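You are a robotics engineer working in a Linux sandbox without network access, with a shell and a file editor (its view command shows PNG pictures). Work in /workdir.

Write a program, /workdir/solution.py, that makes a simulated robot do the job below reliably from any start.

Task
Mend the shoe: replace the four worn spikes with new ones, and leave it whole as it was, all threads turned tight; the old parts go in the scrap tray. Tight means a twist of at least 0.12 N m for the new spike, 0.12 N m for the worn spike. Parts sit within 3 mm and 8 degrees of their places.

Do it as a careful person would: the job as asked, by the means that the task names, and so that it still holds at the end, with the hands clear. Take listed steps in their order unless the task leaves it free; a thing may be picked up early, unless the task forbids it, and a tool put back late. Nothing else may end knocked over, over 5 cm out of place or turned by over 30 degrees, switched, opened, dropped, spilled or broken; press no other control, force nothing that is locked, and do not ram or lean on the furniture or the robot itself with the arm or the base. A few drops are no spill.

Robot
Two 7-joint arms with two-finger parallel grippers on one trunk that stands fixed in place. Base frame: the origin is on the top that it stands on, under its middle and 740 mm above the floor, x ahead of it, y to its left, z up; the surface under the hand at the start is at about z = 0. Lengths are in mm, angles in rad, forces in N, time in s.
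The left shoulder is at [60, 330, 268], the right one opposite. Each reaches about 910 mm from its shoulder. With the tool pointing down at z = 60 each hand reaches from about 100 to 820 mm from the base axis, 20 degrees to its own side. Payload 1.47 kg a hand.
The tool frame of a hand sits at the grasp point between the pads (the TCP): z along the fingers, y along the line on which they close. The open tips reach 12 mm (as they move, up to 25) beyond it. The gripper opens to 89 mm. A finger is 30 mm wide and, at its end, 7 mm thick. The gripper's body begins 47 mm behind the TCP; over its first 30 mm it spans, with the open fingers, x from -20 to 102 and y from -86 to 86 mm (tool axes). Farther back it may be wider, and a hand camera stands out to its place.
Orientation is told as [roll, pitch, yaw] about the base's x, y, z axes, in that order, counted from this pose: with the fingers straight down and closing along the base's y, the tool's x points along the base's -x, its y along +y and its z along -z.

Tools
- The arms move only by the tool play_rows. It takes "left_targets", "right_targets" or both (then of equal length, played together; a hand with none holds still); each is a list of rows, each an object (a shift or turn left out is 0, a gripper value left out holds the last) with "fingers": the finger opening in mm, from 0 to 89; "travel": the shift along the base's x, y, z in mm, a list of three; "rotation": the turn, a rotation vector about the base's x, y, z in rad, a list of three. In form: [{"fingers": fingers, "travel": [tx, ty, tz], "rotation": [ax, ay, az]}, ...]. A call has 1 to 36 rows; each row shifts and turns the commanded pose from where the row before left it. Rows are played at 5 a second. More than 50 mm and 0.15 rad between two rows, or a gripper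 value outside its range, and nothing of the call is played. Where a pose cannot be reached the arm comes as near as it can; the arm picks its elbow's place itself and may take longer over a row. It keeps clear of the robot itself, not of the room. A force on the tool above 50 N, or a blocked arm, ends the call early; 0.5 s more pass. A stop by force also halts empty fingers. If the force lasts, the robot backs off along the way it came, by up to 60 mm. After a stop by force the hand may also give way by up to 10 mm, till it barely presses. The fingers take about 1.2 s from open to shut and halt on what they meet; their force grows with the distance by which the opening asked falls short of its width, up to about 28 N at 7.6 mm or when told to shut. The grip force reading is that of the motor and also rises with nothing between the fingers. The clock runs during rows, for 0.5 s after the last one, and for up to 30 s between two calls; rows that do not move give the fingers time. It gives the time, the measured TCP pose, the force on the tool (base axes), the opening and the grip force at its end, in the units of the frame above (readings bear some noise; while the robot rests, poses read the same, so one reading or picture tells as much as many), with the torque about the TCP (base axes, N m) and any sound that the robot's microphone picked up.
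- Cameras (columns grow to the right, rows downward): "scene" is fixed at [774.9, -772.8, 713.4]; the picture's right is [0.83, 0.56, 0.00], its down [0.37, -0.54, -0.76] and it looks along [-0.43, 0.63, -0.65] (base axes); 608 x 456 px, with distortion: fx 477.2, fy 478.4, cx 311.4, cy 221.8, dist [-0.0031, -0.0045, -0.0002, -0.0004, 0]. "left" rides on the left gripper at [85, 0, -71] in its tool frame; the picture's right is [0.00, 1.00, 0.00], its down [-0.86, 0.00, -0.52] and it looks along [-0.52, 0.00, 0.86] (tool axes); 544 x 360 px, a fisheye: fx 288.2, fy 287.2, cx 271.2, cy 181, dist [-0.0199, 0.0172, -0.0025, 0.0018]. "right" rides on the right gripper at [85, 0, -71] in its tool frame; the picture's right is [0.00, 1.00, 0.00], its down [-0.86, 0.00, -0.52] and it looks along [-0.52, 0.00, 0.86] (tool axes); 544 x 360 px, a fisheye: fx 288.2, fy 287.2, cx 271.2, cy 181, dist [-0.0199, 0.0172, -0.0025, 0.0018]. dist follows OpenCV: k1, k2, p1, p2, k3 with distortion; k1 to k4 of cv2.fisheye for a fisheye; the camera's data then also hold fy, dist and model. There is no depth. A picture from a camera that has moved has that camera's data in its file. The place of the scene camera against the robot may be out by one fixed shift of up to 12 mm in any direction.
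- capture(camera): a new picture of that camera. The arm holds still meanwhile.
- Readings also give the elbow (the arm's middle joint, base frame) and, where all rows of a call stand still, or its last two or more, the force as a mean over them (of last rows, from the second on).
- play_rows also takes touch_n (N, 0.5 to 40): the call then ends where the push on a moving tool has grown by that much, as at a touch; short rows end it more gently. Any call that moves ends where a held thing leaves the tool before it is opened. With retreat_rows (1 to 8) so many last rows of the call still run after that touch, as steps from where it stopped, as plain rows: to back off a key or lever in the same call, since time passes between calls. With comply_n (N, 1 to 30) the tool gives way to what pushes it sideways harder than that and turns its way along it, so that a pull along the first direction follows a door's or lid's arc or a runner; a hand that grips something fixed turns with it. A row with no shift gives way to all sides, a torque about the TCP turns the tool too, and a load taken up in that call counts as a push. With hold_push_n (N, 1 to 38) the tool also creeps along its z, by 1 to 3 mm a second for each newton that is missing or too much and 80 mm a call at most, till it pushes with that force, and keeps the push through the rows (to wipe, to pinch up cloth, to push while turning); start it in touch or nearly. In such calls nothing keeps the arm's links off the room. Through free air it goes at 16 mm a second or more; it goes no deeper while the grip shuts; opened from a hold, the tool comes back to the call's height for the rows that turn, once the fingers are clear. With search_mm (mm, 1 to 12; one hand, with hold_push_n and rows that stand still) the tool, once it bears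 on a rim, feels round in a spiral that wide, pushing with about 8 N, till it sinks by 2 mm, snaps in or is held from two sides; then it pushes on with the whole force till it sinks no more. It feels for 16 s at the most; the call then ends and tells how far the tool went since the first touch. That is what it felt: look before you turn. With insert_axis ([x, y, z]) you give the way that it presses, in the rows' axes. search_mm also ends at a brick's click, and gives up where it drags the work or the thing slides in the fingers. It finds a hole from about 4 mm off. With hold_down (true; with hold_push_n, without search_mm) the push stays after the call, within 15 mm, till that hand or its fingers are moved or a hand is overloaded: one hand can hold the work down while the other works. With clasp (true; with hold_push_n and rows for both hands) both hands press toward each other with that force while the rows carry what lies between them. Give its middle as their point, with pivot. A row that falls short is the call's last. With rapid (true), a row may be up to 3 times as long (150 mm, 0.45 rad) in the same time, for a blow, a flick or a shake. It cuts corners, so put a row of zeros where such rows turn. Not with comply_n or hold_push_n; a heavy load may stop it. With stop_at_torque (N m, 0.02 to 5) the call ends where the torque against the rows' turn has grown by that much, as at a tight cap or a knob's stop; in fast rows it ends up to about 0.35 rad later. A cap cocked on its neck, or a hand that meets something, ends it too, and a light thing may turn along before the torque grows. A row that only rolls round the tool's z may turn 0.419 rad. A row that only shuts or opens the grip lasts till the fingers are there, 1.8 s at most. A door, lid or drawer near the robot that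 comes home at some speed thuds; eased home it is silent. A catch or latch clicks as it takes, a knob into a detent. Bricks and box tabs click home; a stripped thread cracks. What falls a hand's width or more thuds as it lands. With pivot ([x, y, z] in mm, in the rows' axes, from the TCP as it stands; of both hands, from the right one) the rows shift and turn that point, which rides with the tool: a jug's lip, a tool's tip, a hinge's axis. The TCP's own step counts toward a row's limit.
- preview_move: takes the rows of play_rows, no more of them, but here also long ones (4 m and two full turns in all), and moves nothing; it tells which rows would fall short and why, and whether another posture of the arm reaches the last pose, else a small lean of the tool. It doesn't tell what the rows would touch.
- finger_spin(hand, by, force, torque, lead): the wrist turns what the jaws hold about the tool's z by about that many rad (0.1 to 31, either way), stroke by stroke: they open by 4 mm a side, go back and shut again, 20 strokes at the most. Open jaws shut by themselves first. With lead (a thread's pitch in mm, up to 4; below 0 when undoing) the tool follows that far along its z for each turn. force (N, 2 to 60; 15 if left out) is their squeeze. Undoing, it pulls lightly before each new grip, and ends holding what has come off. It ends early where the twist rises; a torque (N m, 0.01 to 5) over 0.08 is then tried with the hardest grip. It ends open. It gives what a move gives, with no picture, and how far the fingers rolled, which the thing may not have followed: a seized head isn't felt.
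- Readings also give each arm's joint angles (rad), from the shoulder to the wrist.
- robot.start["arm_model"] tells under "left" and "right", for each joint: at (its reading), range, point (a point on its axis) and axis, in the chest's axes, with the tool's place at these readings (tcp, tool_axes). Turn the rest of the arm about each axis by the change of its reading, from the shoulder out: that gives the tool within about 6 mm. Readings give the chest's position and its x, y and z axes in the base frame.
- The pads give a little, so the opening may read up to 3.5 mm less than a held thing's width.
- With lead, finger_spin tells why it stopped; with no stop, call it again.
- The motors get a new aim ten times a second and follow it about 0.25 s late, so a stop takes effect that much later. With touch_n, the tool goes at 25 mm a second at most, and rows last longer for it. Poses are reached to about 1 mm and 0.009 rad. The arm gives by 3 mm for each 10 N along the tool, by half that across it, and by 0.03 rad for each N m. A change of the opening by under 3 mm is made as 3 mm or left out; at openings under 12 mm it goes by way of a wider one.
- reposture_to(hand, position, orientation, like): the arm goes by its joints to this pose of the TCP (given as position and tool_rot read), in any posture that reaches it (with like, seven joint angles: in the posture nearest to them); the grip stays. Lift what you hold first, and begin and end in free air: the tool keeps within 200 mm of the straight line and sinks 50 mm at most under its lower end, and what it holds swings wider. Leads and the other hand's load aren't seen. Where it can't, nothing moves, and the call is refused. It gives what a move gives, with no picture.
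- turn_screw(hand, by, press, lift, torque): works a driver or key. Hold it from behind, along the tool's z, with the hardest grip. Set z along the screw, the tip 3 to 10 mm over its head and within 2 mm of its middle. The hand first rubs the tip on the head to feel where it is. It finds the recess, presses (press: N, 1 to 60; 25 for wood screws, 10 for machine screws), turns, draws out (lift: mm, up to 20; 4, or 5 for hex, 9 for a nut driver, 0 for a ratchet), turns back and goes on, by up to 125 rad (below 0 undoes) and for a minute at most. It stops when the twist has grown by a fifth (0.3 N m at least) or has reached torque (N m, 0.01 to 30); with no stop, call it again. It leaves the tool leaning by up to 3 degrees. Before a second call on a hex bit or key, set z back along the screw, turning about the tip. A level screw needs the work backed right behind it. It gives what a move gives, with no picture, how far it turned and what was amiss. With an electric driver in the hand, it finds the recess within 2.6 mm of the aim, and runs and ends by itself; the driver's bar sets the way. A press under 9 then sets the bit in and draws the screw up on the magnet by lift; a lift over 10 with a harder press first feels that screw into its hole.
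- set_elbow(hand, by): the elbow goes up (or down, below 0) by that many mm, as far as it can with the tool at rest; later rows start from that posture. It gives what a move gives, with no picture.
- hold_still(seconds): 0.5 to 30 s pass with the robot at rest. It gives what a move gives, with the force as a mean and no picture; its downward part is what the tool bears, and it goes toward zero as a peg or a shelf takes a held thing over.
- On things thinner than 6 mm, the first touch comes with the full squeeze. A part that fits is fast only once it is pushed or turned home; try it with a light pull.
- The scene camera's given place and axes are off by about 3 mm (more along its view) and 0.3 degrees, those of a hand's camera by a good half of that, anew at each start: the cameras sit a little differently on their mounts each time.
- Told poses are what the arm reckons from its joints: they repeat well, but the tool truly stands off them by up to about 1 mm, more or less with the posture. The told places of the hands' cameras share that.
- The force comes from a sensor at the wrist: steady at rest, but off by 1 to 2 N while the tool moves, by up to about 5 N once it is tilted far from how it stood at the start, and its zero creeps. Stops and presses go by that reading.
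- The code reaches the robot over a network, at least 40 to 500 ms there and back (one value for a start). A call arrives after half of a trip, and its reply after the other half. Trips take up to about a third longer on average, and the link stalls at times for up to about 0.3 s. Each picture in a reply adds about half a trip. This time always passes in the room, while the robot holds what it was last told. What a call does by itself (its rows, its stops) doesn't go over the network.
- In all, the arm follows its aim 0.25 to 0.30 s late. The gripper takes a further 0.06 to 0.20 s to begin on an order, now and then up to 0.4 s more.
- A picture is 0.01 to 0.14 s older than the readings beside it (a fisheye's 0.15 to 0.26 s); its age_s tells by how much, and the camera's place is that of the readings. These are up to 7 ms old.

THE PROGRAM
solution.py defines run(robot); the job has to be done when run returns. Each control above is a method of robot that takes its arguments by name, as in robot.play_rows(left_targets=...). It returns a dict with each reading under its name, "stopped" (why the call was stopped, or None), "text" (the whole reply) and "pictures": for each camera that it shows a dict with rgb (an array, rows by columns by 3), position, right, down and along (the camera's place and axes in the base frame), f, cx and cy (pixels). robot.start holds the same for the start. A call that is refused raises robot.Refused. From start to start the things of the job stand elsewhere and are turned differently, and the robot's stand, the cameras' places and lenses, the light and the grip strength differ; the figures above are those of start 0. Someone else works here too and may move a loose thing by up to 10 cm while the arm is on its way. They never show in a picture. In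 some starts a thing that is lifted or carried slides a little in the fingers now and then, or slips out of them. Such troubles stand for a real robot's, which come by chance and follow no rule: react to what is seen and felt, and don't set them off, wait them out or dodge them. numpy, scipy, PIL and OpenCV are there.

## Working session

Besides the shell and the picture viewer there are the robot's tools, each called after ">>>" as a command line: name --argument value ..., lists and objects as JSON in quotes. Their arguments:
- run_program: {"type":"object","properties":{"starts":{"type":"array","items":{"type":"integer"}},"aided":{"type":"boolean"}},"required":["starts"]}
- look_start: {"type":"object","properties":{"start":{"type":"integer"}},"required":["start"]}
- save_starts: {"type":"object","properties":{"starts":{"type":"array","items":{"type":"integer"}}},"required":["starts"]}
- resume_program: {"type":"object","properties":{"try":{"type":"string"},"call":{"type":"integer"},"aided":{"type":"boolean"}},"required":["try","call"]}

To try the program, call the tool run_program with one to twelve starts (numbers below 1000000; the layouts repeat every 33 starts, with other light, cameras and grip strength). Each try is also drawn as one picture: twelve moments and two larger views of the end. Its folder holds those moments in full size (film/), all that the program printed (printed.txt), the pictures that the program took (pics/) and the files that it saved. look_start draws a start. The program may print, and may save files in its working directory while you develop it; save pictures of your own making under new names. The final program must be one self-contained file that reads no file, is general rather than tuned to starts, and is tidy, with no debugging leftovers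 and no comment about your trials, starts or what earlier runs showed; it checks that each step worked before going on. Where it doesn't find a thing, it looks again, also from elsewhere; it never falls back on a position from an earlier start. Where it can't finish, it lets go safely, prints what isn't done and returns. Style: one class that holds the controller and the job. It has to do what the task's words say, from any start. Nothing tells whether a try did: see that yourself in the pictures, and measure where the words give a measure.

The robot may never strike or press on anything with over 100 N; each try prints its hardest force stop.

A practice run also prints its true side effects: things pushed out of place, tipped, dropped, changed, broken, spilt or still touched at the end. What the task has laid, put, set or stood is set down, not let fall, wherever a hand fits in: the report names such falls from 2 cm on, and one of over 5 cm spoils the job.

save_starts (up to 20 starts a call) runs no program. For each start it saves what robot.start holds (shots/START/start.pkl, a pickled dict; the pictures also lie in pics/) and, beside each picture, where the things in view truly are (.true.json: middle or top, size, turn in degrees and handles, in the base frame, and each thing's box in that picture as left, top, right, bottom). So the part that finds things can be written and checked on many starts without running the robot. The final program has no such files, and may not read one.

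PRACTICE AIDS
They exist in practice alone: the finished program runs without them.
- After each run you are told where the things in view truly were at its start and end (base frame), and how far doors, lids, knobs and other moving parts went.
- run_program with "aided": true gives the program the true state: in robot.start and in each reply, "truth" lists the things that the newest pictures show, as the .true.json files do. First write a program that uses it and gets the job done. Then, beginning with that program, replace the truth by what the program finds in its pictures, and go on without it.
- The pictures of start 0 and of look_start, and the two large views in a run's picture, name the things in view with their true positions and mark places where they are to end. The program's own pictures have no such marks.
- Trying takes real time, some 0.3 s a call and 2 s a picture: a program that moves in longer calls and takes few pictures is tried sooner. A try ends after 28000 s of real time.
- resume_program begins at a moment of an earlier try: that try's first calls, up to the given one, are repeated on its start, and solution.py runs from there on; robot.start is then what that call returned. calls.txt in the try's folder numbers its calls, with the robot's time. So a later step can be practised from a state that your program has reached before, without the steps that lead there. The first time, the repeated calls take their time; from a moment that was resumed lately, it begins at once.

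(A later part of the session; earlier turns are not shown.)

```bash
cd /workdir; wc -l src/*.py; cat src/a_geometry.py src/c_class.py
```

```text
  272 src/a_geometry.py
  281 src/b_vision.py
  394 src/c_class.py
  276 src/d_looking.py
   69 src/dev.py
  423 src/e_job.py
 1715 total
"""Replace the worn spikes of a shoe that stands sole up on a cobbler's last.

Lengths are in mm and angles in rad. A pose is a 4 x 4 matrix in the robot's base frame unless
its name says otherwise. A step that goes wrong raises RuntimeError; the job then backs off,
looks again and takes up whatever is left to do.
"""
import time
from collections import Counter
from functools import partial
from itertools import combinations, permutations, product
from types import SimpleNamespace as Record

import cv2
import numpy as np
from scipy.optimize import least_squares
from scipy.spatial.transform import Rotation

HANDS = ("left", "right")
UP = np.array([0.0, 0.0, 1.0])
FINGERS_DOWN = np.diag([-1.0, 1.0, -1.0, 1.0])

# The shoe, in its own frame: the origin is on the bench under the heel socket, x points to the heel.
SOCKETS = np.array([(0, 0), (-50, -25.9), (-50, 25), (-150, -31.1), (-150, 25.2), (-201.8, -34.9),
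                    (-201.9, 24.2), (-247.9, -6.8)])
SOLE = 139.0            # height of the treads and of the sockets' mouths
SEATED = 141.0          # height of the middle of a spike that is screwed home
# Solids are upright rounded boxes: x, y, angle, half length, half width, rounding, bottom, top.
SHOE = np.array([(x, y, 0, 0, 0, radius, bottom, SOLE) for x, y, radius, bottom in (
    (-238, -6, 32, 95), (-215, -6, 43, 82), (-185, -4, 51, 70), (-160, -3, 52, 58), (-130, -2, 48, 45),
    (-100, -1, 44, 28), (-70, -1, 42, 10), (-42, -1, 42, 10), (-15, -1, 42, 20))])
FOOT_PLATE = np.array([(-43, 0, 0, 45, 45, 8, 0, 10)])
BENCH = np.array([(-115, 62, 0, 715, 428, 0, -50, 0)])
KEEP_OUT = np.array([(0, 975, 0, 2000, 500, 0, 0, 2000), (1085, 0, 0, 500, 2000, 0, 0, 2000),
                     (-655, 435, 0, 185, 65, 10, 0, 90), (440, 400, 0, 0, 0, 90, 0, 80),
                     (-1450, 0, 0, 500, 2000, 0, 0, 200)])

# The loose things. A spike's frame sits in the middle of its disc, z points from stem to prongs.
TRAY_SIZE, TRAY_FLOOR = (160, 120, 30), 4.0
BLOCK_SIZE = (120, 110, 16)
SPIKE_RADIUS, STEM_END = 12.5, 7.0
PRONG_TOP = {"new": 7.5, "worn": 5.0}
ROUND_ABOUT = np.array([(0, 0, 0), (13, 0, 0), (-13, 0, 0), (0, 13, 0), (0, -13, 0)])

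# Turning and gripping.
PITCH = 3.0             # of the thread
STROKE = 2 * np.pi / 3  # one turn of the wrist; two prongs on, so that the pads meet the same faces
SNUG, TIGHT = 0.10, 0.19  # N m; the job asks for 0.12
LEAST_TURN = 4.5        # a spike that gets tight sooner sits crooked in its thread
OPEN = 36.0             # finger opening round a spike
TIP = 25.0              # how far the fingertips reach beyond the TCP when they hold a spike
BITE = 2.5              # how far they reach beyond the middle of the disc
HOVER = 60.0
WARY = 10.0             # N; a push that ends any move in a narrow place
TIPPED = 0.445          # how far a spike leans when it rests on its stem and its rim
PITCHES = np.radians([0, 10, -10, 20, -20, 28, -28, 35, -35, 42, 50, 57])

# The robot: capsules (link, end, end, radius) of the right arm from its shoulder with all joints at
# zero, balls (x, y, z, radius, margin) of the hand in the tool frame, and the stand between the arms.
ARM_CAPSULES = (
    (0, (0, 0, -235), (0, 0, -120), 48), (0, (-45, 0, -240), (-80, 0, -240), 23),
    (1, (0, 0, -85), (0, 0, -20), 47), (1, (0, -10, 0), (0, 30, 0), 52),
    (2, (0, 75, 0), (0, 75, 105), 52), (2, (0, 38, 108), (0, 0, 110), 50), (2, (0, 0, 150), (0, 0, 200), 47),
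    (3, (17, 0, 227), (40, 0, 262), 46), (3, (52, -15, 293), (52, 15, 293), 47),
    (4, (52, -65, 293), (-20, -65, 365), 47), (4, (-22, -32, 367), (-25, 0, 370), 45),
    (4, (-25, 0, 405), (-25, 0, 480), 42), (5, (-25, -18, 510), (-25, -55, 570), 42),
    (5, (-25, -55, 602), (-25, -55, 635), 42), (6, (-25, 0, 635), (-101, 0, 625), 46),
    (6, (-101, 0, 657), (-101, 0, 720), 43))
FINGER_BALLS = np.array([(x, side * y, z, radius, margin) for side in (1, -1) for xs, y, z, radius, margin in (
    ((-11.5, 0, 11.5), 3.5, 20.5, 3.5, 1), ((-11.5, 0, 11.5), 5, 9, 5, 2), ((-7, 7), 5, -5, 9, 3),
    ((0,), 12, -25, 16, 6), ((0,), 28, -38, 12, 6), ((0,), 41, -44, 11, 6)) for x in xs])
GRIPPER_BALLS = np.array([(x, y, z, radius, 6) for x, ys, z, radius in (
    (-10, (-22, 0, 22), -56, 12), (18, (-22, 0, 22), -56, 12), (2, (-35, 35), -60, 17), (3, (-25, 25), -82, 27),
    (2, (-14, 14), -108, 31), (0, (0,), -135, 37), (0, (0,), -162, 37), (0, (-46, 46), -160, 12),
    (-38, (0,), -92, 19), (-38, (0,), -108, 19), (87, (0,), -80, 21), (66, (0,), -93, 10), (48, (0,), -104, 10))
    for y in ys])
LINK_MARGIN = 14.0
LEVERS = np.array([600, 600, 450, 450, 280, 280, 110])  # how far each joint moves the arm at most, per rad
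STAND = np.array([(0, 0, 0, 0, 0, 46, 0, 72), (-24, 0, 0, 76, 15, 20, 68, 106)])
MAST = np.array([(-0.225 * (z - 95), 0, z, 21) for z in range(110, 900, 22)])
LENS = np.array([85.0, 0.0, -71.0])


# ---------------------------------------------------------------------------------------------- geometry

def pose_at(position=(0, 0, 0), turn=(0, 0, 0)):
    """The pose with this position and this rotation vector."""
    pose = np.eye(4)
    pose[:3, :3] = Rotation.from_rotvec(turn).as_matrix()
    pose[:3, 3] = position
    return pose


def tool_pose(position, yaw, pitch=0.0, roll=0.0):
    """Fingers down, then leant about the closing line (positive lifts the camera) and across it."""
    return pose_at(position, yaw * UP) @ pose_at(turn=(roll, pitch, 0)) @ FINGERS_DOWN


def shifted(pose, shift):
    return pose_at(shift) @ pose


def drawn_back(poses, distance, upward):
    """Poses drawn back along the fingers or, where upward holds, straight up."""
    poses = np.array(poses)
    poses[..., :3, 3] += distance * np.where(np.asarray(upward)[..., None], UP, -poses[..., :3, 2])
    return poses


def rolled(pose, angle):
    """A tool that points down, turned anticlockwise as seen from above."""
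    return pose @ pose_at(turn=-angle * UP)


def carry(pose, points):
    return np.asarray(points, float) @ pose[:3, :3].T + pose[:3, 3]


def unit(vectors):
    return vectors / np.linalg.norm(vectors, axis=-1, keepdims=True)


def distance(a, b):
    return np.linalg.norm(np.asarray(a) - b, axis=-1)


def wrapped(angle):
    return (angle + np.pi) % (2 * np.pi) - np.pi


def direction(angle):
    return np.array([np.cos(angle), np.sin(angle), 0])


def heading(pose):
    return np.arctan2(pose[1, 0], pose[0, 0])


def tilt(pose):
    return np.arccos(np.clip(pose[2, 2], -1, 1))


def difference(goal, pose):
    """Shift and rotation vector, in base axes, from poses to goals."""
    turn = goal[..., :3, :3] @ np.swapaxes(pose[..., :3, :3], -1, -2)
    return goal[..., :3, 3] - pose[..., :3, 3], Rotation.from_matrix(turn).as_rotvec()


def placed(solids, pose):
    """Solids given in an upright frame, in the base frame."""
    solids = np.array(solids, float)
    solids[:, :2] = solids[:, :2] @ pose[:2, :2].T + pose[:2, 3]
    solids[:, 2] += heading(pose)
    return solids


def outline_distance(points, solid):
    """Signed distance of points from a solid's ground plan."""
    x, y, angle, length, width, rounding = map(float, solid[:6])
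    cos, sin = float(np.cos(angle)), float(np.sin(angle))
    dx, dy = points[..., 0] - x, points[..., 1] - y
    u, v = np.abs(cos * dx + sin * dy) - length, np.abs(cos * dy - sin * dx) - width
    return np.sqrt(np.maximum(u, 0) ** 2 + np.maximum(v, 0) ** 2) + np.minimum(np.maximum(u, v), 0) - rounding


def solid_distance(points, solids):
    """Signed distance of points from the nearest solid; only meant for the first 120 mm."""
    flat = np.asarray(points, np.float32).reshape(-1, 3)
    nearest = np.full(len(flat), 120, np.float32)
    for top in set(solids[:, 7]):
        low = np.flatnonzero(flat[:, 2] < top + 120)
        some, best = flat[low], nearest[low]
        for solid in solids[solids[:, 7] == top]:
            side = outline_distance(some, solid)
            end = np.maximum(float(solid[6]) - some[:, 2], some[:, 2] - float(top))
            outside = np.sqrt(np.maximum(side, 0) ** 2 + np.maximum(end, 0) ** 2)
            best = np.minimum(best, outside + np.minimum(np.maximum(side, end), 0))
        nearest[low] = best
    return nearest.reshape(np.shape(points)[:-1])


def ball_distance(points, balls):
    """Distance of points from the nearest of some balls (x, y, z, radius)."""
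    flat, centres = np.asarray(points, np.float32).reshape(-1, 3), balls[:, :3].astype(np.float32)
    squared = (flat ** 2).sum(1)[:, None] + (centres ** 2).sum(1) - 2 * flat @ centres.T
    return (np.sqrt(np.maximum(squared, 0)) - balls[:, 3].astype(np.float32)).min(1).reshape(np.shape(points)[:-1])


# -------------------------------------------------------------------------------------------- kinematics

def hand_balls(opening):
    return np.concatenate([FINGER_BALLS + np.sign(FINGER_BALLS) * (0, opening / 2, 0, 0, 0), GRIPPER_BALLS])


def model_arm(start, hand):
    """The arm's joints as twists, and its body as balls that ride on its links."""
    told = start["arm_model"][hand]
    chest = pose_at(start["chest position"])
    chest[:3, :3] = np.transpose(start["chest axes"])
    points, axes = carry(chest, told["point"]), unit(np.array(told["axis"]) @ chest[:3, :3].T)
    twists = np.zeros((7, 4, 4))
    twists[:, :3, :3] = np.cross(np.eye(3), axes[:, None])
    twists[:, :3, 3] = np.cross(points, axes)
    tool = pose_at(told["tcp"])
    tool[:3, :3] = np.transpose(told["tool_axes"])
    arm = Record(at=np.array(told["at"]), limits=np.transpose(told["range"]), points=points, axes=axes,
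                 twists=twists, squares=twists @ twists, tool=chest @ tool, shoulder=points[0])
    from_zero = np.linalg.inv(link_poses(arm, np.zeros((1, 7)))[0])
    mirror = (1, -1 if hand == "left" else 1, 1)
    balls = [(link, *carry(from_zero[link], arm.shoulder + centre * mirror), radius, LINK_MARGIN)
             for link, a, b, radius in ARM_CAPSULES for centre in np.linspace(a, b, int(distance(a, b) / 40) + 2)]
    balls = np.array(balls + [(7, *carry(arm.tool, ball[:3]), *ball[3:]) for ball in hand_balls(OPEN)])
    arm.link, arm.radius, arm.margin = balls[:, 0].astype(int), balls[:, 4], balls[:, 5]
    arm.centres = np.c_[balls[:, 1:4], np.ones(len(balls))]
    apart = arm.link[:, None] - arm.link
    arm.pairs = np.nonzero((apart >= 3) | (apart >= 2) & (arm.link[:, None] == 7) & (arm.radius[:, None] == 21))
    arm.limits[:, 1] = np.clip(arm.limits[:, 1], -1.85, 1.85)  # farther down, the upper arm nears its own post
    return arm


def link_poses(arm, joints):
    """How each of the eight links is displaced, for rows of joint angles."""
    angles = (joints - arm.at)[:, :, None, None]
    steps = np.eye(4) + np.sin(angles) * arm.twists + (1 - np.cos(angles)) * arm.squares
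    links = np.empty((len(joints), 8, 4, 4))
    links[:, 0] = np.eye(4)
    for joint in range(7):
        links[:, joint + 1] = links[:, joint] @ steps[:, joint]
    return links


def tool_poses(arm, joints):
    return link_poses(arm, joints)[:, 7] @ arm.tool


def ball_centres(arm, joints):
    links = link_poses(arm, joints)
    return np.concatenate([links[:, link, :3] @ arm.centres[arm.link == link].T for link in range(8)], 2).swapaxes(1, 2)


def elbow_rise(arm, joints):
    """How well the elbow points upward from the line between shoulder and wrist: 1 at best, below 0 if it hangs."""
    links = link_poses(arm, joints)
    elbow, wrist = (links[:, joint, :3] @ np.append(arm.points[joint], 1) - arm.shoulder for joint in (3, 5))
    return unit(np.cross(np.cross(wrist, elbow), wrist))[:, 2]


def reach(arm, joints, goals, steps):
    """Least joint motion toward the goals, as the robot itself follows rows; also tells which got there."""
    lever = 200.0
    for step in range(steps + 1):
        links = link_poses(arm, joints)
        tool = links[:, 7] @ arm.tool
        shift, turn = difference(goals, tool)
        error = np.c_[shift, lever * turn]
        if step == steps:
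            return joints, np.linalg.norm(error, axis=1) < 1.5
        axes = np.einsum("njab,jb->nja", links[:, :7, :3, :3], arm.axes)
        points = np.einsum("njab,jb->nja", links[:, :7, :3, :3], arm.points) + links[:, :7, :3, 3]
        rates = np.concatenate([np.cross(axes, tool[:, None, :3, 3] - points), lever * axes], 2)
        change = (rates @ np.linalg.solve(rates.swapaxes(1, 2) @ rates + 25 * np.eye(6), error[..., None]))[..., 0]
        joints = joints + change / np.maximum(1, np.abs(change).max(1, keepdims=True) / 0.5)


def seed_postures(arm, goals, present):
    """First guesses for each goal: the present posture, and the elbow up or leaning to either side."""
    toward = goals[:, :3, 3] - 200 * goals[:, :3, 2] - arm.shoulder
    leans = ((0.7, -0.5, -0.6, -0.4), (1.4, -0.9, -1.1, -0.9), (1.5, 0.7, -1.9, 0.7), (2.2, -1.2, -1.3, -1.2))
    shapes = [(0, 0, 0, 2, 0, 1.2, 0)] + [(side * base, lean, side * upper, 2.1, side * lower, 1.3, 0)
                                          for side in (1, -1) for base, lean, upper, lower in leans]
    seeds = np.repeat([shapes], len(goals), 0)
    seeds[:, :, 0] += np.sign(arm.axes[0, 2]) * np.arctan2(toward[:, 1], toward[:, 0])[:, None]
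    return np.concatenate([np.broadcast_to(present, (len(goals), 1, 7)), seeds], 1)


class Cobbler:
    """The controller and the job."""

    def __init__(self, robot):
        self.robot, self.readings = robot, robot.start
        self.arms = {hand: model_arm(robot.start, hand) for hand in HANDS}
        self.hand_balls = hand_balls(OPEN)
        self.random = np.random.default_rng(0)
        self.hand = None            # the hand at work; the other one is parked
        self.parking = {}           # hand -> joint angles
        self.trail = {hand: [] for hand in HANDS}  # the postures through which each arm last travelled
        self.upward = False         # whether the tool comes from straight above, or else along the fingers
        self.held = None            # the spike in the hand: its kind and its pose in the tool frame
        self.shoe = None            # pose of the shoe
        self.sightings = []         # of spikes in their sockets, to place the shoe and the cameras
        self.corrections = {camera: np.eye(4) for camera in ("scene", *HANDS)}
        self.seen = {}              # socket -> what the pictures last showed in it
        self.state = {}             # socket -> "sound", "worn", "empty", "started", "amiss" or "tight"
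        self.worn = []              # the sockets that held worn spikes
        self.able = {}              # socket -> the hands that can work on it
        self.boxes = {"tray": None, "block": None}
        self.box_error = {}         # how far each of these two may be off
        self.loose = {"new": [], "worn": []}
        self.scrapped = []          # where worn spikes lie, in the tray's frame
< truncated lines 307-399 >
...    """How far the working arm's links, whose touch the wrist can't feel, are from all else."""
        arm = self.arms[self.hand]
        some = (arm.link >= 2) & (arm.link <= 6)
        centres = ball_centres(arm, joints)[:, some]
        room = np.min([solid_distance(centres, self.solids()), centres[..., 2],
                       ball_distance(centres, self.other_arm(self.hand)) - 3], axis=0)
        return (room - arm.radius[some]).min(1)

    # ------------------------------------------------------------------------------------------ planning

    def plan(self, options, hands, approach=True):
        """Postures for the options, cheapest first; hands maps hands to prices.

        An option has a tool pose and a price, and may list the poses that the tool then goes through.
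        With approach, the tool has to come to its pose out of free air, along the fingers or from above.
        """
        if not options:
            return []
        spare = self.hand_spare(np.array([option.pose for option in options]), not approach)
        extras = crowding(spare) + self.variety * self.random.random(len(spare))
        options = [amended(option, upward=upward, price=option.price + extra + 0.3 * upward)
                   for option, room, extra in zip(options, spare, extras) if room >= 0
                   for upward in (False, True) if not upward or approach and option.pose[2, 2] > -0.95]
        options.sort(key=lambda option: option.price)
        plans = []
        for first in range(0, len(options), 24):
            batch = options[first:first + 24]
            for hand, extra in hands.items():
                extra += 1.5 * (hand != self.hand)
                if not plans or min(plan.price for plan in plans) > batch[0].price + extra + 1.0:
                    plans += [amended(batch[row], hand=hand, entry=entry, price=batch[row].price + extra + price)
                              for row, entry, price in zip(*self.postures(hand, batch, approach))]
        return sorted(plans, key=lambda plan: plan.price)

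    def postures(self, hand, options, approach):
        """Indices of the options that suit the hand, the postures in free air to start from, and their prices."""
        arm, present = self.arms[hand], self.joints(hand)
        paths = np.array([[option.pose, *getattr(option, "then", ())] for option in options])
        poses, upward = paths[:, 0], np.array([option.upward for option in options])
        seeds = seed_postures(arm, poses, present)
        index = np.repeat(np.arange(len(poses)), seeds.shape[1])
        joints, reached = reach(arm, seeds.reshape(-1, 7), poses[index], 22)
        joints = wrapped(joints)
        kept = reached & np.all((joints > arm.limits[0]) & (joints < arm.limits[1]), axis=1)
        if not kept.any():
            return (), (), ()
        index, joints = index[kept], joints[kept]
        spare = self.arm_spare(hand, joints, not approach)

        def follow(joints, rows, goals):
            moved, reached = reach(arm, joints[rows], goals, 2)
            smooth = np.abs(moved - joints[rows])[:, :6].max(1) < 0.25
            spare[rows] = np.minimum(spare[rows], np.where(reached & smooth, self.arm_spare(hand, moved), -1))
            joints[rows] = moved

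        onward = joints.copy()
        for step in range(1, paths.shape[1]):
            rows = np.flatnonzero(spare >= 0)
            if len(rows):
                follow(onward, rows, paths[index[rows], step])
        confined = np.full(len(index), approach)
        for back in range(20, 221, 20):
            rows = np.flatnonzero((spare >= 0) & confined)
            if len(rows):
                follow(joints, rows, drawn_back(poses[index[rows]], back, upward[index[rows]]))
                if back >= HOVER:
                    confined[rows] = self.arm_spare(hand, joints[rows], True) < (6 if back < 140 else 0)
        kept = (spare >= 0) & ~confined
        return index[kept], joints[kept], crowding(spare[kept]) + 0.3 * joint_way(present, joints[kept])

    def route(self, goal, wanted):
        """Postures through which the working arm gets to the goal with the wanted room to spare, or None.

        Trees of free moves grow from both ends till they meet; near a tight end less room will do.
        """
        hand, limits = self.hand, self.arms[self.hand].limits
        ends = np.array([self.joints(hand), goal])
        at_ends = self.arm_spare(hand, ends, True) - 2

        def advance(a, b):
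            """b if the move is free, else the last roomy posture on the way."""
            way = np.linspace(a, b, int(np.abs(b - a) @ LEVERS / 25) + 2)
            needed = np.minimum(wanted, (at_ends + 0.06 * np.abs(way[:, None] - ends) @ LEVERS).min(1))
            best = a
            for part in np.array_split(np.arange(len(way)), len(way) // 24 + 1):
                for index, surplus in zip(part, self.arm_spare(hand, way[part], True) - needed[part]):
                    if surplus < 0:
                        return best
                    best = way[index] if surplus > 4 else best
            return b

        def grow(tree, toward):
            chain = tree[np.argmin(joint_way(np.array([chain[-1] for chain in tree]), toward))]
            tree.append(chain + [advance(chain[-1], toward)])
            return tree[-1]

        def aims():
            yield goal
            for posture in self.trail[hand][::-1]:
                yield from (posture, posture)
            for spread in (0.25, 0.5, 0.8, 1.2, 0.5, 1.2):
                some = ends[0] + self.random.uniform(-0.2, 1.2, (500, 1)) * (goal - ends[0])
                some = some + self.random.normal(0, spread, some.shape)
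                some = some[np.all((some > limits[0]) & (some < limits[1]), axis=1)]
                if self.held and spread < 1:  # a spike is carried low over the bench where that can be done
                    places = tool_poses(self.arms[hand], some)[:, :3, 3]
                    some = some[(places[:, 2] < 300) & self.on_bench(places, 60)]
                yield from some[self.arm_spare(hand, some, True) > wanted + 8][:50] if len(some) else ()

        trees = [[ends[0]]], [[ends[1]]]
        for turn, aim in enumerate(aims()):
            one = grow(trees[turn % 2], aim)
            other = grow(trees[1 - turn % 2], one[-1])
            if other[-1] is one[-1]:
                chain, stops = other + one[::-1] if turn % 2 else one + other[::-1], []
                while len(chain) > 1:
                    skip = next(k for k in range(len(chain) - 1, 0, -1) if k == 1 or advance(chain[0], chain[k]) is chain[k])
                    chain = chain[skip:]
                    stops.append(chain[0])
                return stops
        return None

    # -------------------------------------------------------------------------------------------- moving

    def take_readings(self, readings):
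        self.readings = readings
        if self.held and readings[self.hand + "_grip_width"] < 17:
            self.held, self.last_place = None, self.tool()[:3, 3] * (1, 1, 0) + STEM_END * UP
            raise RuntimeError("the spike has slipped out of the fingers")

    def play(self, rows, all_the_way=True, **feel):
        """Play rows; tells whether they ended on the touch or twist asked for, and raises on any other stop."""
        if rows[-1].get("fingers"):
            self.held = None
        self.take_readings(self.robot.play_rows(**{self.hand + "_targets": rows}, **feel))
        stopped = self.readings["stopped"]
        if stopped and not feel.keys() & {"touch_n", "stop_at_torque", "search_mm"}:
            raise RuntimeError(stopped)
        if all_the_way and "out of reach" in self.readings["text"]:
            raise RuntimeError("the arm fell short")
        return bool(stopped)

    def rows_to(self, goal, step):
        shift, turn = difference(goal, self.tool())
        count = int(max(np.linalg.norm(shift) / step, np.linalg.norm(turn) / 0.14)) + 1
        return [{"travel": (shift / count).tolist(), "rotation": (turn / count).tolist()}] * count

    def move(self, goal, exact=False):
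        """Warily straight to a pose, unless that would swing the arm into something."""
        rows = self.rows_to(goal, 10)
        pose, track = self.tool(), [self.joints(self.hand)[None]]
        for row in rows:
            pose = pose_at(pose[:3, 3] + row["travel"], row["rotation"]) @ shifted(pose, -pose[:3, 3])
            track.append(reach(self.arms[self.hand], track[-1], pose[None], 2)[0])
        room = self.link_room(np.concatenate(track))
        if room.min() < min(7, room[0] - 1):
            raise RuntimeError("the arm has no room for a move")
        if self.play(rows, touch_n=WARY):
            raise RuntimeError("the hand met something on its way")
        if exact and distance(self.tool()[:3, 3], goal[:3, 3]) > 1.1:
            self.play(self.rows_to(goal, 10))

    def feel_toward(self, goal, expected, force=3.0):
        """Slowly to a pose; tells whether the tool met something first.

        A touch that comes farther from the pose than expected counts only if it comes again at the same place.
        """
        left = np.inf
        while self.play(self.rows_to(goal, 1.5), touch_n=force):
            before, left = left, distance(self.tool()[:3, 3], goal[:3, 3])
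            if left <= expected or left > before - 0.8:
                return True
        return False

    def twist(self, angle, per_row, **feel):
        """Turn the tool about the vertical, rising or sinking with the thread."""
        count = int(np.ceil(abs(angle) / per_row))
        row = {"rotation": [0, 0, angle / count], "travel": [0, 0, angle / count * PITCH / (2 * np.pi)]}
        return self.play([row] * count, **feel)

    def shut(self):
        self.play([{"fingers": 0}])
        if not 20 < self.readings[self.hand + "_grip_width"] < 29:
            raise RuntimeError("the fingers didn't close on a spike's rim")

    def release(self):
        self.model_fingers(OPEN)
        self.play([{"fingers": OPEN}])

    def backed(self, pose, distance):
        return drawn_back(pose, distance, self.upward)

    def withdraw(self):
        """Draw the tool back into free air, the way it came."""
        start, joints, way = self.tool(), self.joints(self.hand)[None], 0
        while way < 220 and self.arm_spare(self.hand, joints, True)[0] < 6:
            joints, reached = reach(self.arms[self.hand], joints, self.backed(start, way + 20)[None], 3)
            if not reached[0] or way >= 20 and self.link_room(joints)[0] < 7:
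                break
            if way >= HOVER and self.hand_spare(self.backed(start, way + 20)[None])[0] < 0:
                break
            way += 20
        for _ in range(2 if way else 0):  # the first stop may only be the end of a push
            if not self.play(self.rows_to(self.backed(start, way), 10), all_the_way=False, touch_n=WARY):
                return

    def swing(self, goal):
        """By the joints to a posture, in legs that keep the tool near a straight line; tells whether it got there."""
        arm = self.arms[self.hand]
        legs = [(self.joints(self.hand), goal)]
        while legs:
            start, end = legs.pop()
            poses = tool_poses(arm, np.linspace(start, end, 15))
            way = poses[:, :3, 3]
            if distance(way, np.linspace(way[0], way[-1], 15)).max() > 110 or way[:, 2].min() < way[[0, -1], 2].min() - 25:
                legs += [((start + end) / 2, end), (start, (start + end) / 2)]
                continue
            angles = Rotation.from_matrix((poses[-1] @ FINGERS_DOWN)[:3, :3]).as_euler("xyz")
            try:
                self.take_readings(self.robot.reposture_to(hand=self.hand, position=way[-1].tolist(),
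                                                           orientation=angles.tolist(), like=end.tolist()))
            except self.robot.Refused:
                return False
            if self.readings["stopped"]:
                raise RuntimeError(self.readings["stopped"])
            if distance(*ball_centres(arm, np.array([self.joints(self.hand), end]))).max() > 45:
                return False
        return True

    def travel(self, goals):
        """Take the working arm to the first of some postures to which there is a way; returns its index."""
        distinct = []
        for index, goal in enumerate(goals):
            if len(distinct) < 4 and all(joint_way(goals[other], goal) > 0.5 for other in distinct):
                distinct.append(index)
        for wanted, index in product((12, 2), distinct):
            start, stops = self.joints(self.hand), self.route(goals[index], wanted)
            if stops is not None and all(self.swing(stop) for stop in stops):
                self.trail[self.hand] = [start, *stops]
                return index
        raise RuntimeError("there is no free way for the arm")

    def go(self, plans):
        """Take up the best plan: change hands if need be, and bring the arm to where the approach begins."""
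        if not plans:
            raise RuntimeError("no hand can get there")
        if plans[0].hand != self.hand:
            self.park()
            self.hand = plans[0].hand
        plans = [plan for plan in plans if plan.hand == self.hand]
        plan = plans[self.travel([plan.entry for plan in plans])]
        self.upward = plan.upward
        return plan

    def park(self):
        """Fold the working arm away from the shoe and from the other arm, as far as the room allows."""
        hand, present = self.hand, self.joints(self.hand)
        arm, other = self.arms[hand], self.arms[HANDS[hand == "left"]]
        base, lean, upper, elbow = self.random.uniform((-2.7, -0.7, -1.0, 1.2), (2.7, 0.6, 1.0, 2.6), (2500, 4)).T
        postures = np.transpose([base, lean, upper, elbow, 0 * base, np.clip(np.pi - elbow - lean, 0.5, 2.2),
                                 0 * base + np.clip(present[6], -2.5, 2.5)])
        spare = self.arm_spare(hand, postures, True)
        postures, spare = postures[spare > 8], spare[spare > 8]
        centres = ball_centres(arm, postures)
        busy = np.concatenate([carry(self.shoe, [(x, 0, 0) for x in (-350, -150, 50, 200)]), [other.shoulder]])
        nearness = np.maximum(0, 1 - distance(centres[:, :, None, :2], busy[:, :2]).min(2) / 550)
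        sockets = carry(self.shoe, np.c_[SOCKETS, np.zeros(len(SOCKETS))])
        beside = (distance(centres[:, :, None, :2], sockets[:, :2]).min(2) - arm.radius)[:, arm.link > 0].min(1)
        prices = (25 * (nearness ** 2).mean(1) + 30 * crowding(beside / 3) + 0.45 * joint_way(present, postures)
                  + crowding(spare / 3) / 2
                  + np.maximum(0, 300 - tool_poses(arm, postures)[:, 2, 3]) / 50)
        self.travel(postures[np.argsort(prices)])
        self.parking[hand] = self.joints(hand)

    def free_hands(self):
        return {self.hand: 0} if self.held else dict.fromkeys(HANDS, 0)
```

```bash
cd /workdir; cat src/d_looking.py
```

```text
    # ------------------------------------------------------------------------------------------- looking

    def capture(self, camera):
        time.sleep(0.3)  # a picture is older than the readings
        return read_picture(camera, self.robot.capture(camera=camera)["pictures"][camera], self.corrections[camera])

    def look(self, camera=None):
        view = self.capture(camera or self.hand)
        self.study(view)
        return view

    def look_at(self, point, unlike=(), ranges=(210, 270, 340), hands=None):
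        """Bring a hand's camera to see a point, from another side than the views in unlike."""
        hands = hands or self.free_hands()
        options, along = [], np.arange(20.0, 200, 12)
        blockers = np.concatenate([placed(SHOE, self.shoe), STAND])
        posts = np.concatenate([MAST] + [self.balls(hand, self.joints(hand))[self.arms[hand].link < 2] for hand in HANDS])
        for yaw, pitch, roll in product(np.arange(12) * np.pi / 6, (0, -0.3, -0.6, 0.35, 0.8), (0, 0.5, -0.5)):
            tool = tool_pose((0, 0, 0), yaw, pitch, roll)
            way = tool[:3, :3] @ (-0.34, 0, 0.94)
            line = point - along[:, None] * way
            clear = np.minimum(solid_distance(line, blockers), ball_distance(line, posts)) - np.minimum(16, along / 2)
            price = 0.6 * abs(pitch) + 0.8 * abs(roll) + np.clip(-clear.min(), 0, 16) / 2
            price += sum(4 * max(0, 1 - distance(way, unit(point - view.pose[:3, 3])) / 0.7) for view in unlike)
            options += [Record(pose=shifted(tool, point - far * way - tool[:3, :3] @ LENS), price=price + far / 130)
                        for far in ranges]
        self.go(self.plan(options, hands, approach=False))
        return self.look()

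    def study(self, view):
        """Bring all that is known of the shoe and the loose things up to date with a view."""
        view.depth = self.depth_map(view)
        self.track_sockets(view)
        for kind in self.boxes:
            self.track_box(view, kind)
        self.track_loose(view, "new")
        self.track_scrap(view)
        if self.strays():
            self.track_loose(view, "worn")

    def depth_map(self, view):
        """How far each pixel's ray gets before the robot or the shoe is in its way."""
        origin, ways = view.pose[:3, 3], rays(view, coarse_pixels(view))
        balls = [MAST] + [self.balls(hand, self.joints(hand)) for hand in HANDS]
        if self.held:
            balls.append([(*(self.tool() @ self.held.inside)[:3, 3], 18)])
        balls = np.concatenate(balls)
        balls = balls[distance(balls[:, :3], origin) > balls[:, 3] + 22]
        ahead = ways @ (balls[:, :3] - origin).T
        hit = (ahead > 0) & (distance(balls[:, :3], origin) ** 2 - ahead ** 2 < (balls[:, 3] + 4) ** 2)
        depth = np.where(hit, ahead, 9999).min(-1)
        solids = np.concatenate([placed(SHOE, self.shoe), STAND])
        for height in (SOLE - 1, 120, 100, 80, 60, 40):
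            far = (height - origin[2]) / np.minimum(ways[..., 2], -1e-3)
            inside = (far > 0) & (solid_distance(origin + far[..., None] * ways, solids) <= 0)
            depth = np.where(inside, np.minimum(depth, far), depth)
        return cv2.resize(depth.astype(np.float32), view.size, interpolation=cv2.INTER_NEAREST)

    def unhidden(self, view, points, border=8):
        columns, rows = np.clip(project(view, points), 0, np.array(view.size) - 1).astype(int).T
        return in_frame(view, points, border) & (view.depth[rows, columns] > distance(points, view.pose[:3, 3]) - 25)

    def plain_to_see(self, view, point):
        return self.unhidden(view, point + ROUND_ABOUT).all()

    def without_spikes(self, view, known, points):
        """A mask less the pixels that spikes at these points take up."""
        known = known.astype(np.uint8)
        for point in points:
            if in_frame(view, point, -60):
                cv2.fillConvexPoly(known, cv2.convexHull(project(view, point + 1.3 * SHAPES["new"].points).astype(np.int32)), 0)
        return known > 0

    def spike_patch(self, view, kind, point):
        others = [other for other in self.loose[kind] + [self.socket_at(socket) for socket in range(len(SOCKETS))]
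                  if distance(other, point) > 22]
        known = view.depth > distance(point, view.pose[:3, 3]) - 25
        return cut_patch(view, kind, pose_at(point), self.without_spikes(view, known, others))

    def track_sockets(self, view):
        """Note what sits in each socket, then place the shoe and the cameras by all spikes seen so far."""
        found = [(point, kind) for kind in PRONG_TOP for point, area in blobs(view, view.masks[kind], SEATED) if area > 150]
        for socket in range(len(SOCKETS)):
            place = self.socket_at(socket)
            if unit(view.pose[:3, 3] - place)[2] < 0.45 or not self.plain_to_see(view, place):
                continue
            fits = []
            for kind in PRONG_TOP:
                start = min([point for point, other in found if other == kind and distance(point, place) < 20],
                            key=lambda point: distance(point, place), default=None)
                for point in () if start is None else (start, place):
                    fit = best_fit([self.spike_patch(view, kind, place)], kind, spun(pose_at(point), 2), (8, 8, 0, 0, 0, 0, 1))
                    fits.append((fit.misfit, kind, fit.pose[:3, 3]))
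                    if fit.misfit < 0.15:
                        break
            misfit, kind, point = min(fits, key=lambda fit: fit[0], default=(1, None, None))
            if misfit < 0.45:
                self.seen[socket] = kind
            if misfit < 0.17 and self.state.get(socket) not in ("empty", "started", "amiss"):
                far = distance(point, view.pose[:3, 3])
                self.sightings.append(Record(camera=view.camera, told=view.told, socket=socket, error=0.2 + far / 400 + 5 * misfit,
                                             way=unit(carry(np.linalg.inv(view.pose), point))))
        if self.sightings:
            self.adjust()
            view.pose = view.told @ self.corrections[view.camera]

    def adjust(self):
        cameras = list(self.corrections)
        which, told, ways, sockets, errors = (np.array(column) for column in zip(*(
            (cameras.index(seen.camera), seen.told, seen.way, seen.socket, seen.error) for seen in self.sightings)))
        errors *= np.where(np.arange(len(errors))[::-1] < 12, 1, 1.6)  # the newest share the arm's present error
        slack = np.concatenate([[30, 30, 0.1]] + [[7] * 3 + [0.005] * 3 if camera == "scene" else [1.3] * 3 + [0.003] * 3
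                                                  for camera in cameras])

        def unpacked(values):
            values = values * slack
            return (self.shoe @ pose_at((*values[:2], 0), values[2] * UP),
                    np.array([pose_at(six[:3], six[3:]) for six in values[3:].reshape(-1, 6)]))

        def misses(values):
            shoe, corrections = unpacked(values)
            poses = told @ corrections[which]
            spikes = carry(shoe, np.c_[SOCKETS[sockets], np.full(len(sockets), SEATED)])
            miss = np.cross(np.einsum("nab,nb->na", poses[:, :3, :3], ways), spikes - poses[:, :3, 3])
            return np.append(miss / errors[:, None], values)

        self.shoe, corrections = unpacked(least_squares(misses, np.zeros(len(slack)), loss="soft_l1", f_scale=2).x)
        self.corrections = dict(zip(cameras, corrections))

    def track_box(self, view, kind):
        """Follow the tray or the block, either of which may have been moved."""
        old, middle = self.boxes[kind], SHAPES[kind].points[:, 2].max()
        origin, ground = view.pose[:3, 3], at_height(view, coarse_pixels(view), middle)
        near = self.on_bench(ground) & (distance(ground, self.socket_at(3, 0)) < 650)
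        known = (full_size(view, near) > 0.5) & (view.depth > full_size(view, distance(ground, origin)) - 25)
        if kind == "tray":
            known &= cv2.dilate(view.masks["worn"].astype(np.uint8), np.ones((5, 5))) == 0
        shown = lambda pose: self.unhidden(view, carry(pose, SHAPES[kind].points)).mean()

        def error(pose):
            sight = origin - pose[:3, 3]
            return (1.5 + np.linalg.norm(sight) / 150) / max(unit(sight)[2] * shown(pose) ** 2, 0.01)

        patches = [(area, point) for point, area in blobs(view, view.masks[kind] & known, middle) if area > 3500]
        fit = None
        if old is not None and error(old) < 60:
            fit = fit_pose([cut_patch(view, kind, old, known)], kind, old, (15, 15, 0, 0, 0, 0.2, 0))
            if fit.misfit > 0.6 and error(old) < 25:
                self.boxes[kind] = None
        elif old is not None:
            patches = [(area, point) for area, point in patches if distance(point, old[:3, 3]) > 90]
        if patches and (fit is None or fit.misfit > 0.2 / shown(old)):
            point = max(patches, key=lambda patch: patch[0])[1]
            turn = heading(self.shoe if old is None else old)
            guesses = [pose_at(point, (turn + k * np.pi / 6) * UP) for k in (0, 1, -1, 2, -2, 3)]
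            fit = best_fit([cut_patch(view, kind, guesses[0], known)], kind, guesses, (60, 60, 0, 0, 0, 0.5, 0))
        if fit is not None and fit.misfit < 0.25 and error(fit.pose) < 90:
            doubt = error(fit.pose) * (1 + 4 * fit.misfit)
            if (self.boxes[kind] is None or doubt < 1.3 * self.box_error[kind]
                    or distance(fit.pose[:3, 3], old[:3, 3]) > doubt + self.box_error[kind]):
                self.boxes[kind], self.box_error[kind] = fit.pose, doubt

    def spikes_about(self, view, kind):
        """The spikes of one kind in a view that are neither in the shoe nor in the hand, as (point, floor)."""
        origin = view.pose[:3, 3]
        taken = [self.socket_at(socket) for socket in range(len(SOCKETS)) if self.state.get(socket) != "empty"]
        taken += [(self.tool() @ self.held.inside)[:3, 3]] if self.held else []
        share = lambda floor: (origin[2] - floor - STEM_END) / (origin[2] - STEM_END)
        for point, area in blobs(view, view.masks[kind], STEM_END):
            way = unit(point - origin)
            if way[2] > -0.35 or np.linalg.norm(np.cross(taken - origin, way), axis=1).min() < 18:
                continue
            floor = next(floor for floor in (SOLE, BLOCK_SIZE[2], TRAY_FLOOR, 0.0)
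                         if floor in self.floors(origin + share(floor) * (point - origin)))
            point, area = origin + share(floor) * (point - origin), area * share(floor) ** 2
            if 150 < area < 1300 and self.on_bench(point) and self.unhidden(view, point[None], 0)[0]:
                yield point, floor

    def track_loose(self, view, kind):
        """Renew the list of spikes of one kind that lie about; worn ones have the colour of the block."""
        off_block = lambda point: all(outline_distance(point, solid) > 5 for solid in self.box_solid("block"))
        scrap = [] if self.boxes["tray"] is None else [carry(self.boxes["tray"], spot) for spot in self.scrapped]
        found = [point for point, floor in self.spikes_about(view, kind)
                 if all(distance(point, other) > 15 for other in scrap)
                 and (kind == "new" or floor != TRAY_FLOOR and off_block(point))]
        self.loose[kind] = found + [old for old in self.loose[kind] if not self.plain_to_see(view, old)
                                    and all(distance(old, point) > 28 for point in found)]

    def track_scrap(self, view):
        """Renew the list of worn spikes that lie in the tray."""
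        def gone(point):
            sight = view.pose[:3, 3] - point
            if np.linalg.norm(sight) > 450 or unit(sight)[2] < 0.6 or not self.plain_to_see(view, point):
                return False
            columns, rows = project(view, point + ROUND_ABOUT).astype(int).T
            return not view.masks["worn"][rows, columns].any()

        tray = self.boxes["tray"]
        if tray is None:
            return
        self.scrapped = [spot for spot in self.scrapped if not gone(carry(tray, spot))]
        for point, floor in self.spikes_about(view, "worn"):
            spot = carry(np.linalg.inv(tray), point)
            if (floor == TRAY_FLOOR and self.strays() and self.plain_to_see(view, point)
                    and all(distance(spot, other) > 20 for other in self.scrapped)):
                self.scrapped.append(spot)

    def search(self, found, what):
        """Look about, from more and more places, till found() holds."""
        spots = [(x, side * 70) for x in (-200, -40) for side in (1, -1)] + [(70, 0), (200, 0), (-330, 0), (-480, 0)]
        spots += [(x, side * 240) for x in (-330, -80, 170) for side in (1, -1)] + [(400, 0)]
        spots = list(carry(self.shoe, [(x, y, STEM_END) for x, y in spots]))
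        if self.last_place is not None:
            spots = [self.last_place] + sorted(spots, key=lambda spot: distance(spot, self.last_place))
        if not found():
            self.look("scene")
        for spot in spots:
            if found():
                return
            try:
                self.look_at(spot, ranges=(300, 380))
            except (RuntimeError, self.robot.Refused) as trouble:
                print(f"Looking for {what}: {trouble}.")
                self.withdraw()
        if not found():
            raise RuntimeError(f"{what} is nowhere to be seen")

    def locate(self, kind, near, views):
        """The pose of the loose spike nearest to a point, and the height of what it rests on."""
        point = min(self.loose[kind], key=lambda point: distance(point, near), default=None)
        if point is None or distance(point, near) > 45:
            raise RuntimeError("the spike isn't where it was seen")
        patches = [self.spike_patch(view, kind, point) for view in views]
        slack = (8, 8, 1 if len(views) == 1 else 6, 0.3, 0.3, 0.3, 1)
        fit = best_fit(patches, kind, spun(pose_at(point)), slack[:3] + (0.04, 0.04, 0, 1))
        if fit.misfit > 0.065:
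            turns = [angle * direction(side) for angle in (TIPPED, 1.0, 1.57, 2.15)
                     for side in np.arange(8) * np.pi / 4] + [(np.pi, 0, 0)]
            guesses = [guess for turn in turns for guess in spun(pose_at(point, turn), 2)]
            toppled = best_fit(patches, kind, guesses, slack)
            if toppled.misfit < 0.8 * fit.misfit - 0.005:
                fit = toppled
        if tilt(fit.pose) < 1.5 * TIPPED:  # so near to upright, it either stands or rests on its rim
            excess = tilt(fit.pose) - TIPPED * round(tilt(fit.pose) / TIPPED)
            righting = pose_at(turn=excess * unit(np.cross(fit.pose[:3, 2], UP) + 1e-9))
            fit.pose[:3, :3] = righting[:3, :3] @ fit.pose[:3, :3]
        low = lowest_point(kind, fit.pose)
        fit.floor = min({0.0, *self.floors(fit.pose[:3, 3])}, key=lambda floor: abs(floor - low))
        if abs(fit.floor - low) < 5:
            way = fit.pose[:3, 3] - views[-1].pose[:3, 3]
            fit.pose = shifted(fit.pose, way * (fit.floor - low) / way[2])
        self.loose[kind] = [fit.pose[:3, 3] if other is point else other for other in self.loose[kind]]
        return fit

    def look_in_hand(self):
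        """See whether the new spike has slid or turned between the pads, as far as one camera can tell."""
        view, tool = self.look(), self.tool()
        spike = tool @ self.held.inside
        sight = spike[:3, 3] - view.pose[:3, 3]
        beside = (rays(view, coarse_pixels(view)) * np.linalg.norm(sight) - sight) @ tool[:3, 1]
        between = full_size(view, np.abs(beside) < SPIKE_RADIUS + 1.5) > 0.5  # the pads mirror the spike
        others = self.loose["new"] + [self.socket_at(socket) for socket, state in self.state.items() if state in ("tight", "sound")]
        patches = [cut_patch(view, "new", spike, self.without_spikes(view, between, others))]
        axes = np.transpose([unit(np.cross(tool[:3, 1], sight)), tool[:3, 1], unit(sight)])
        slack = (4, 1, 0, 0, 0.1, 0, 1)
        fit = best_fit(patches, "new", spun(spike), slack, axes)
        if fit.misfit > 0.12:
            guesses = [guess for angle in np.arange(1, 12) * np.pi / 6 for guess in spun(shifted(
                pose_at(turn=angle * axes[:, 1]) @ shifted(spike, -spike[:3, 3]), spike[:3, 3]), 2)]
            turned = best_fit(patches, "new", guesses, slack, axes)
            fit = turned if turned.misfit < 0.6 * fit.misfit else fit
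        if fit.misfit < 0.25 and distance(fit.pose[:3, 2], spike[:3, 2]) > 0.24:
            self.held.inside = np.linalg.inv(tool) @ fit.pose
        elif fit.misfit < 0.25 and distance(fit.pose[:3, 3], spike[:3, 3]) > 3:
            self.held.inside = np.linalg.inv(tool) @ shifted(spike, fit.pose[:3, 3] - spike[:3, 3])
```

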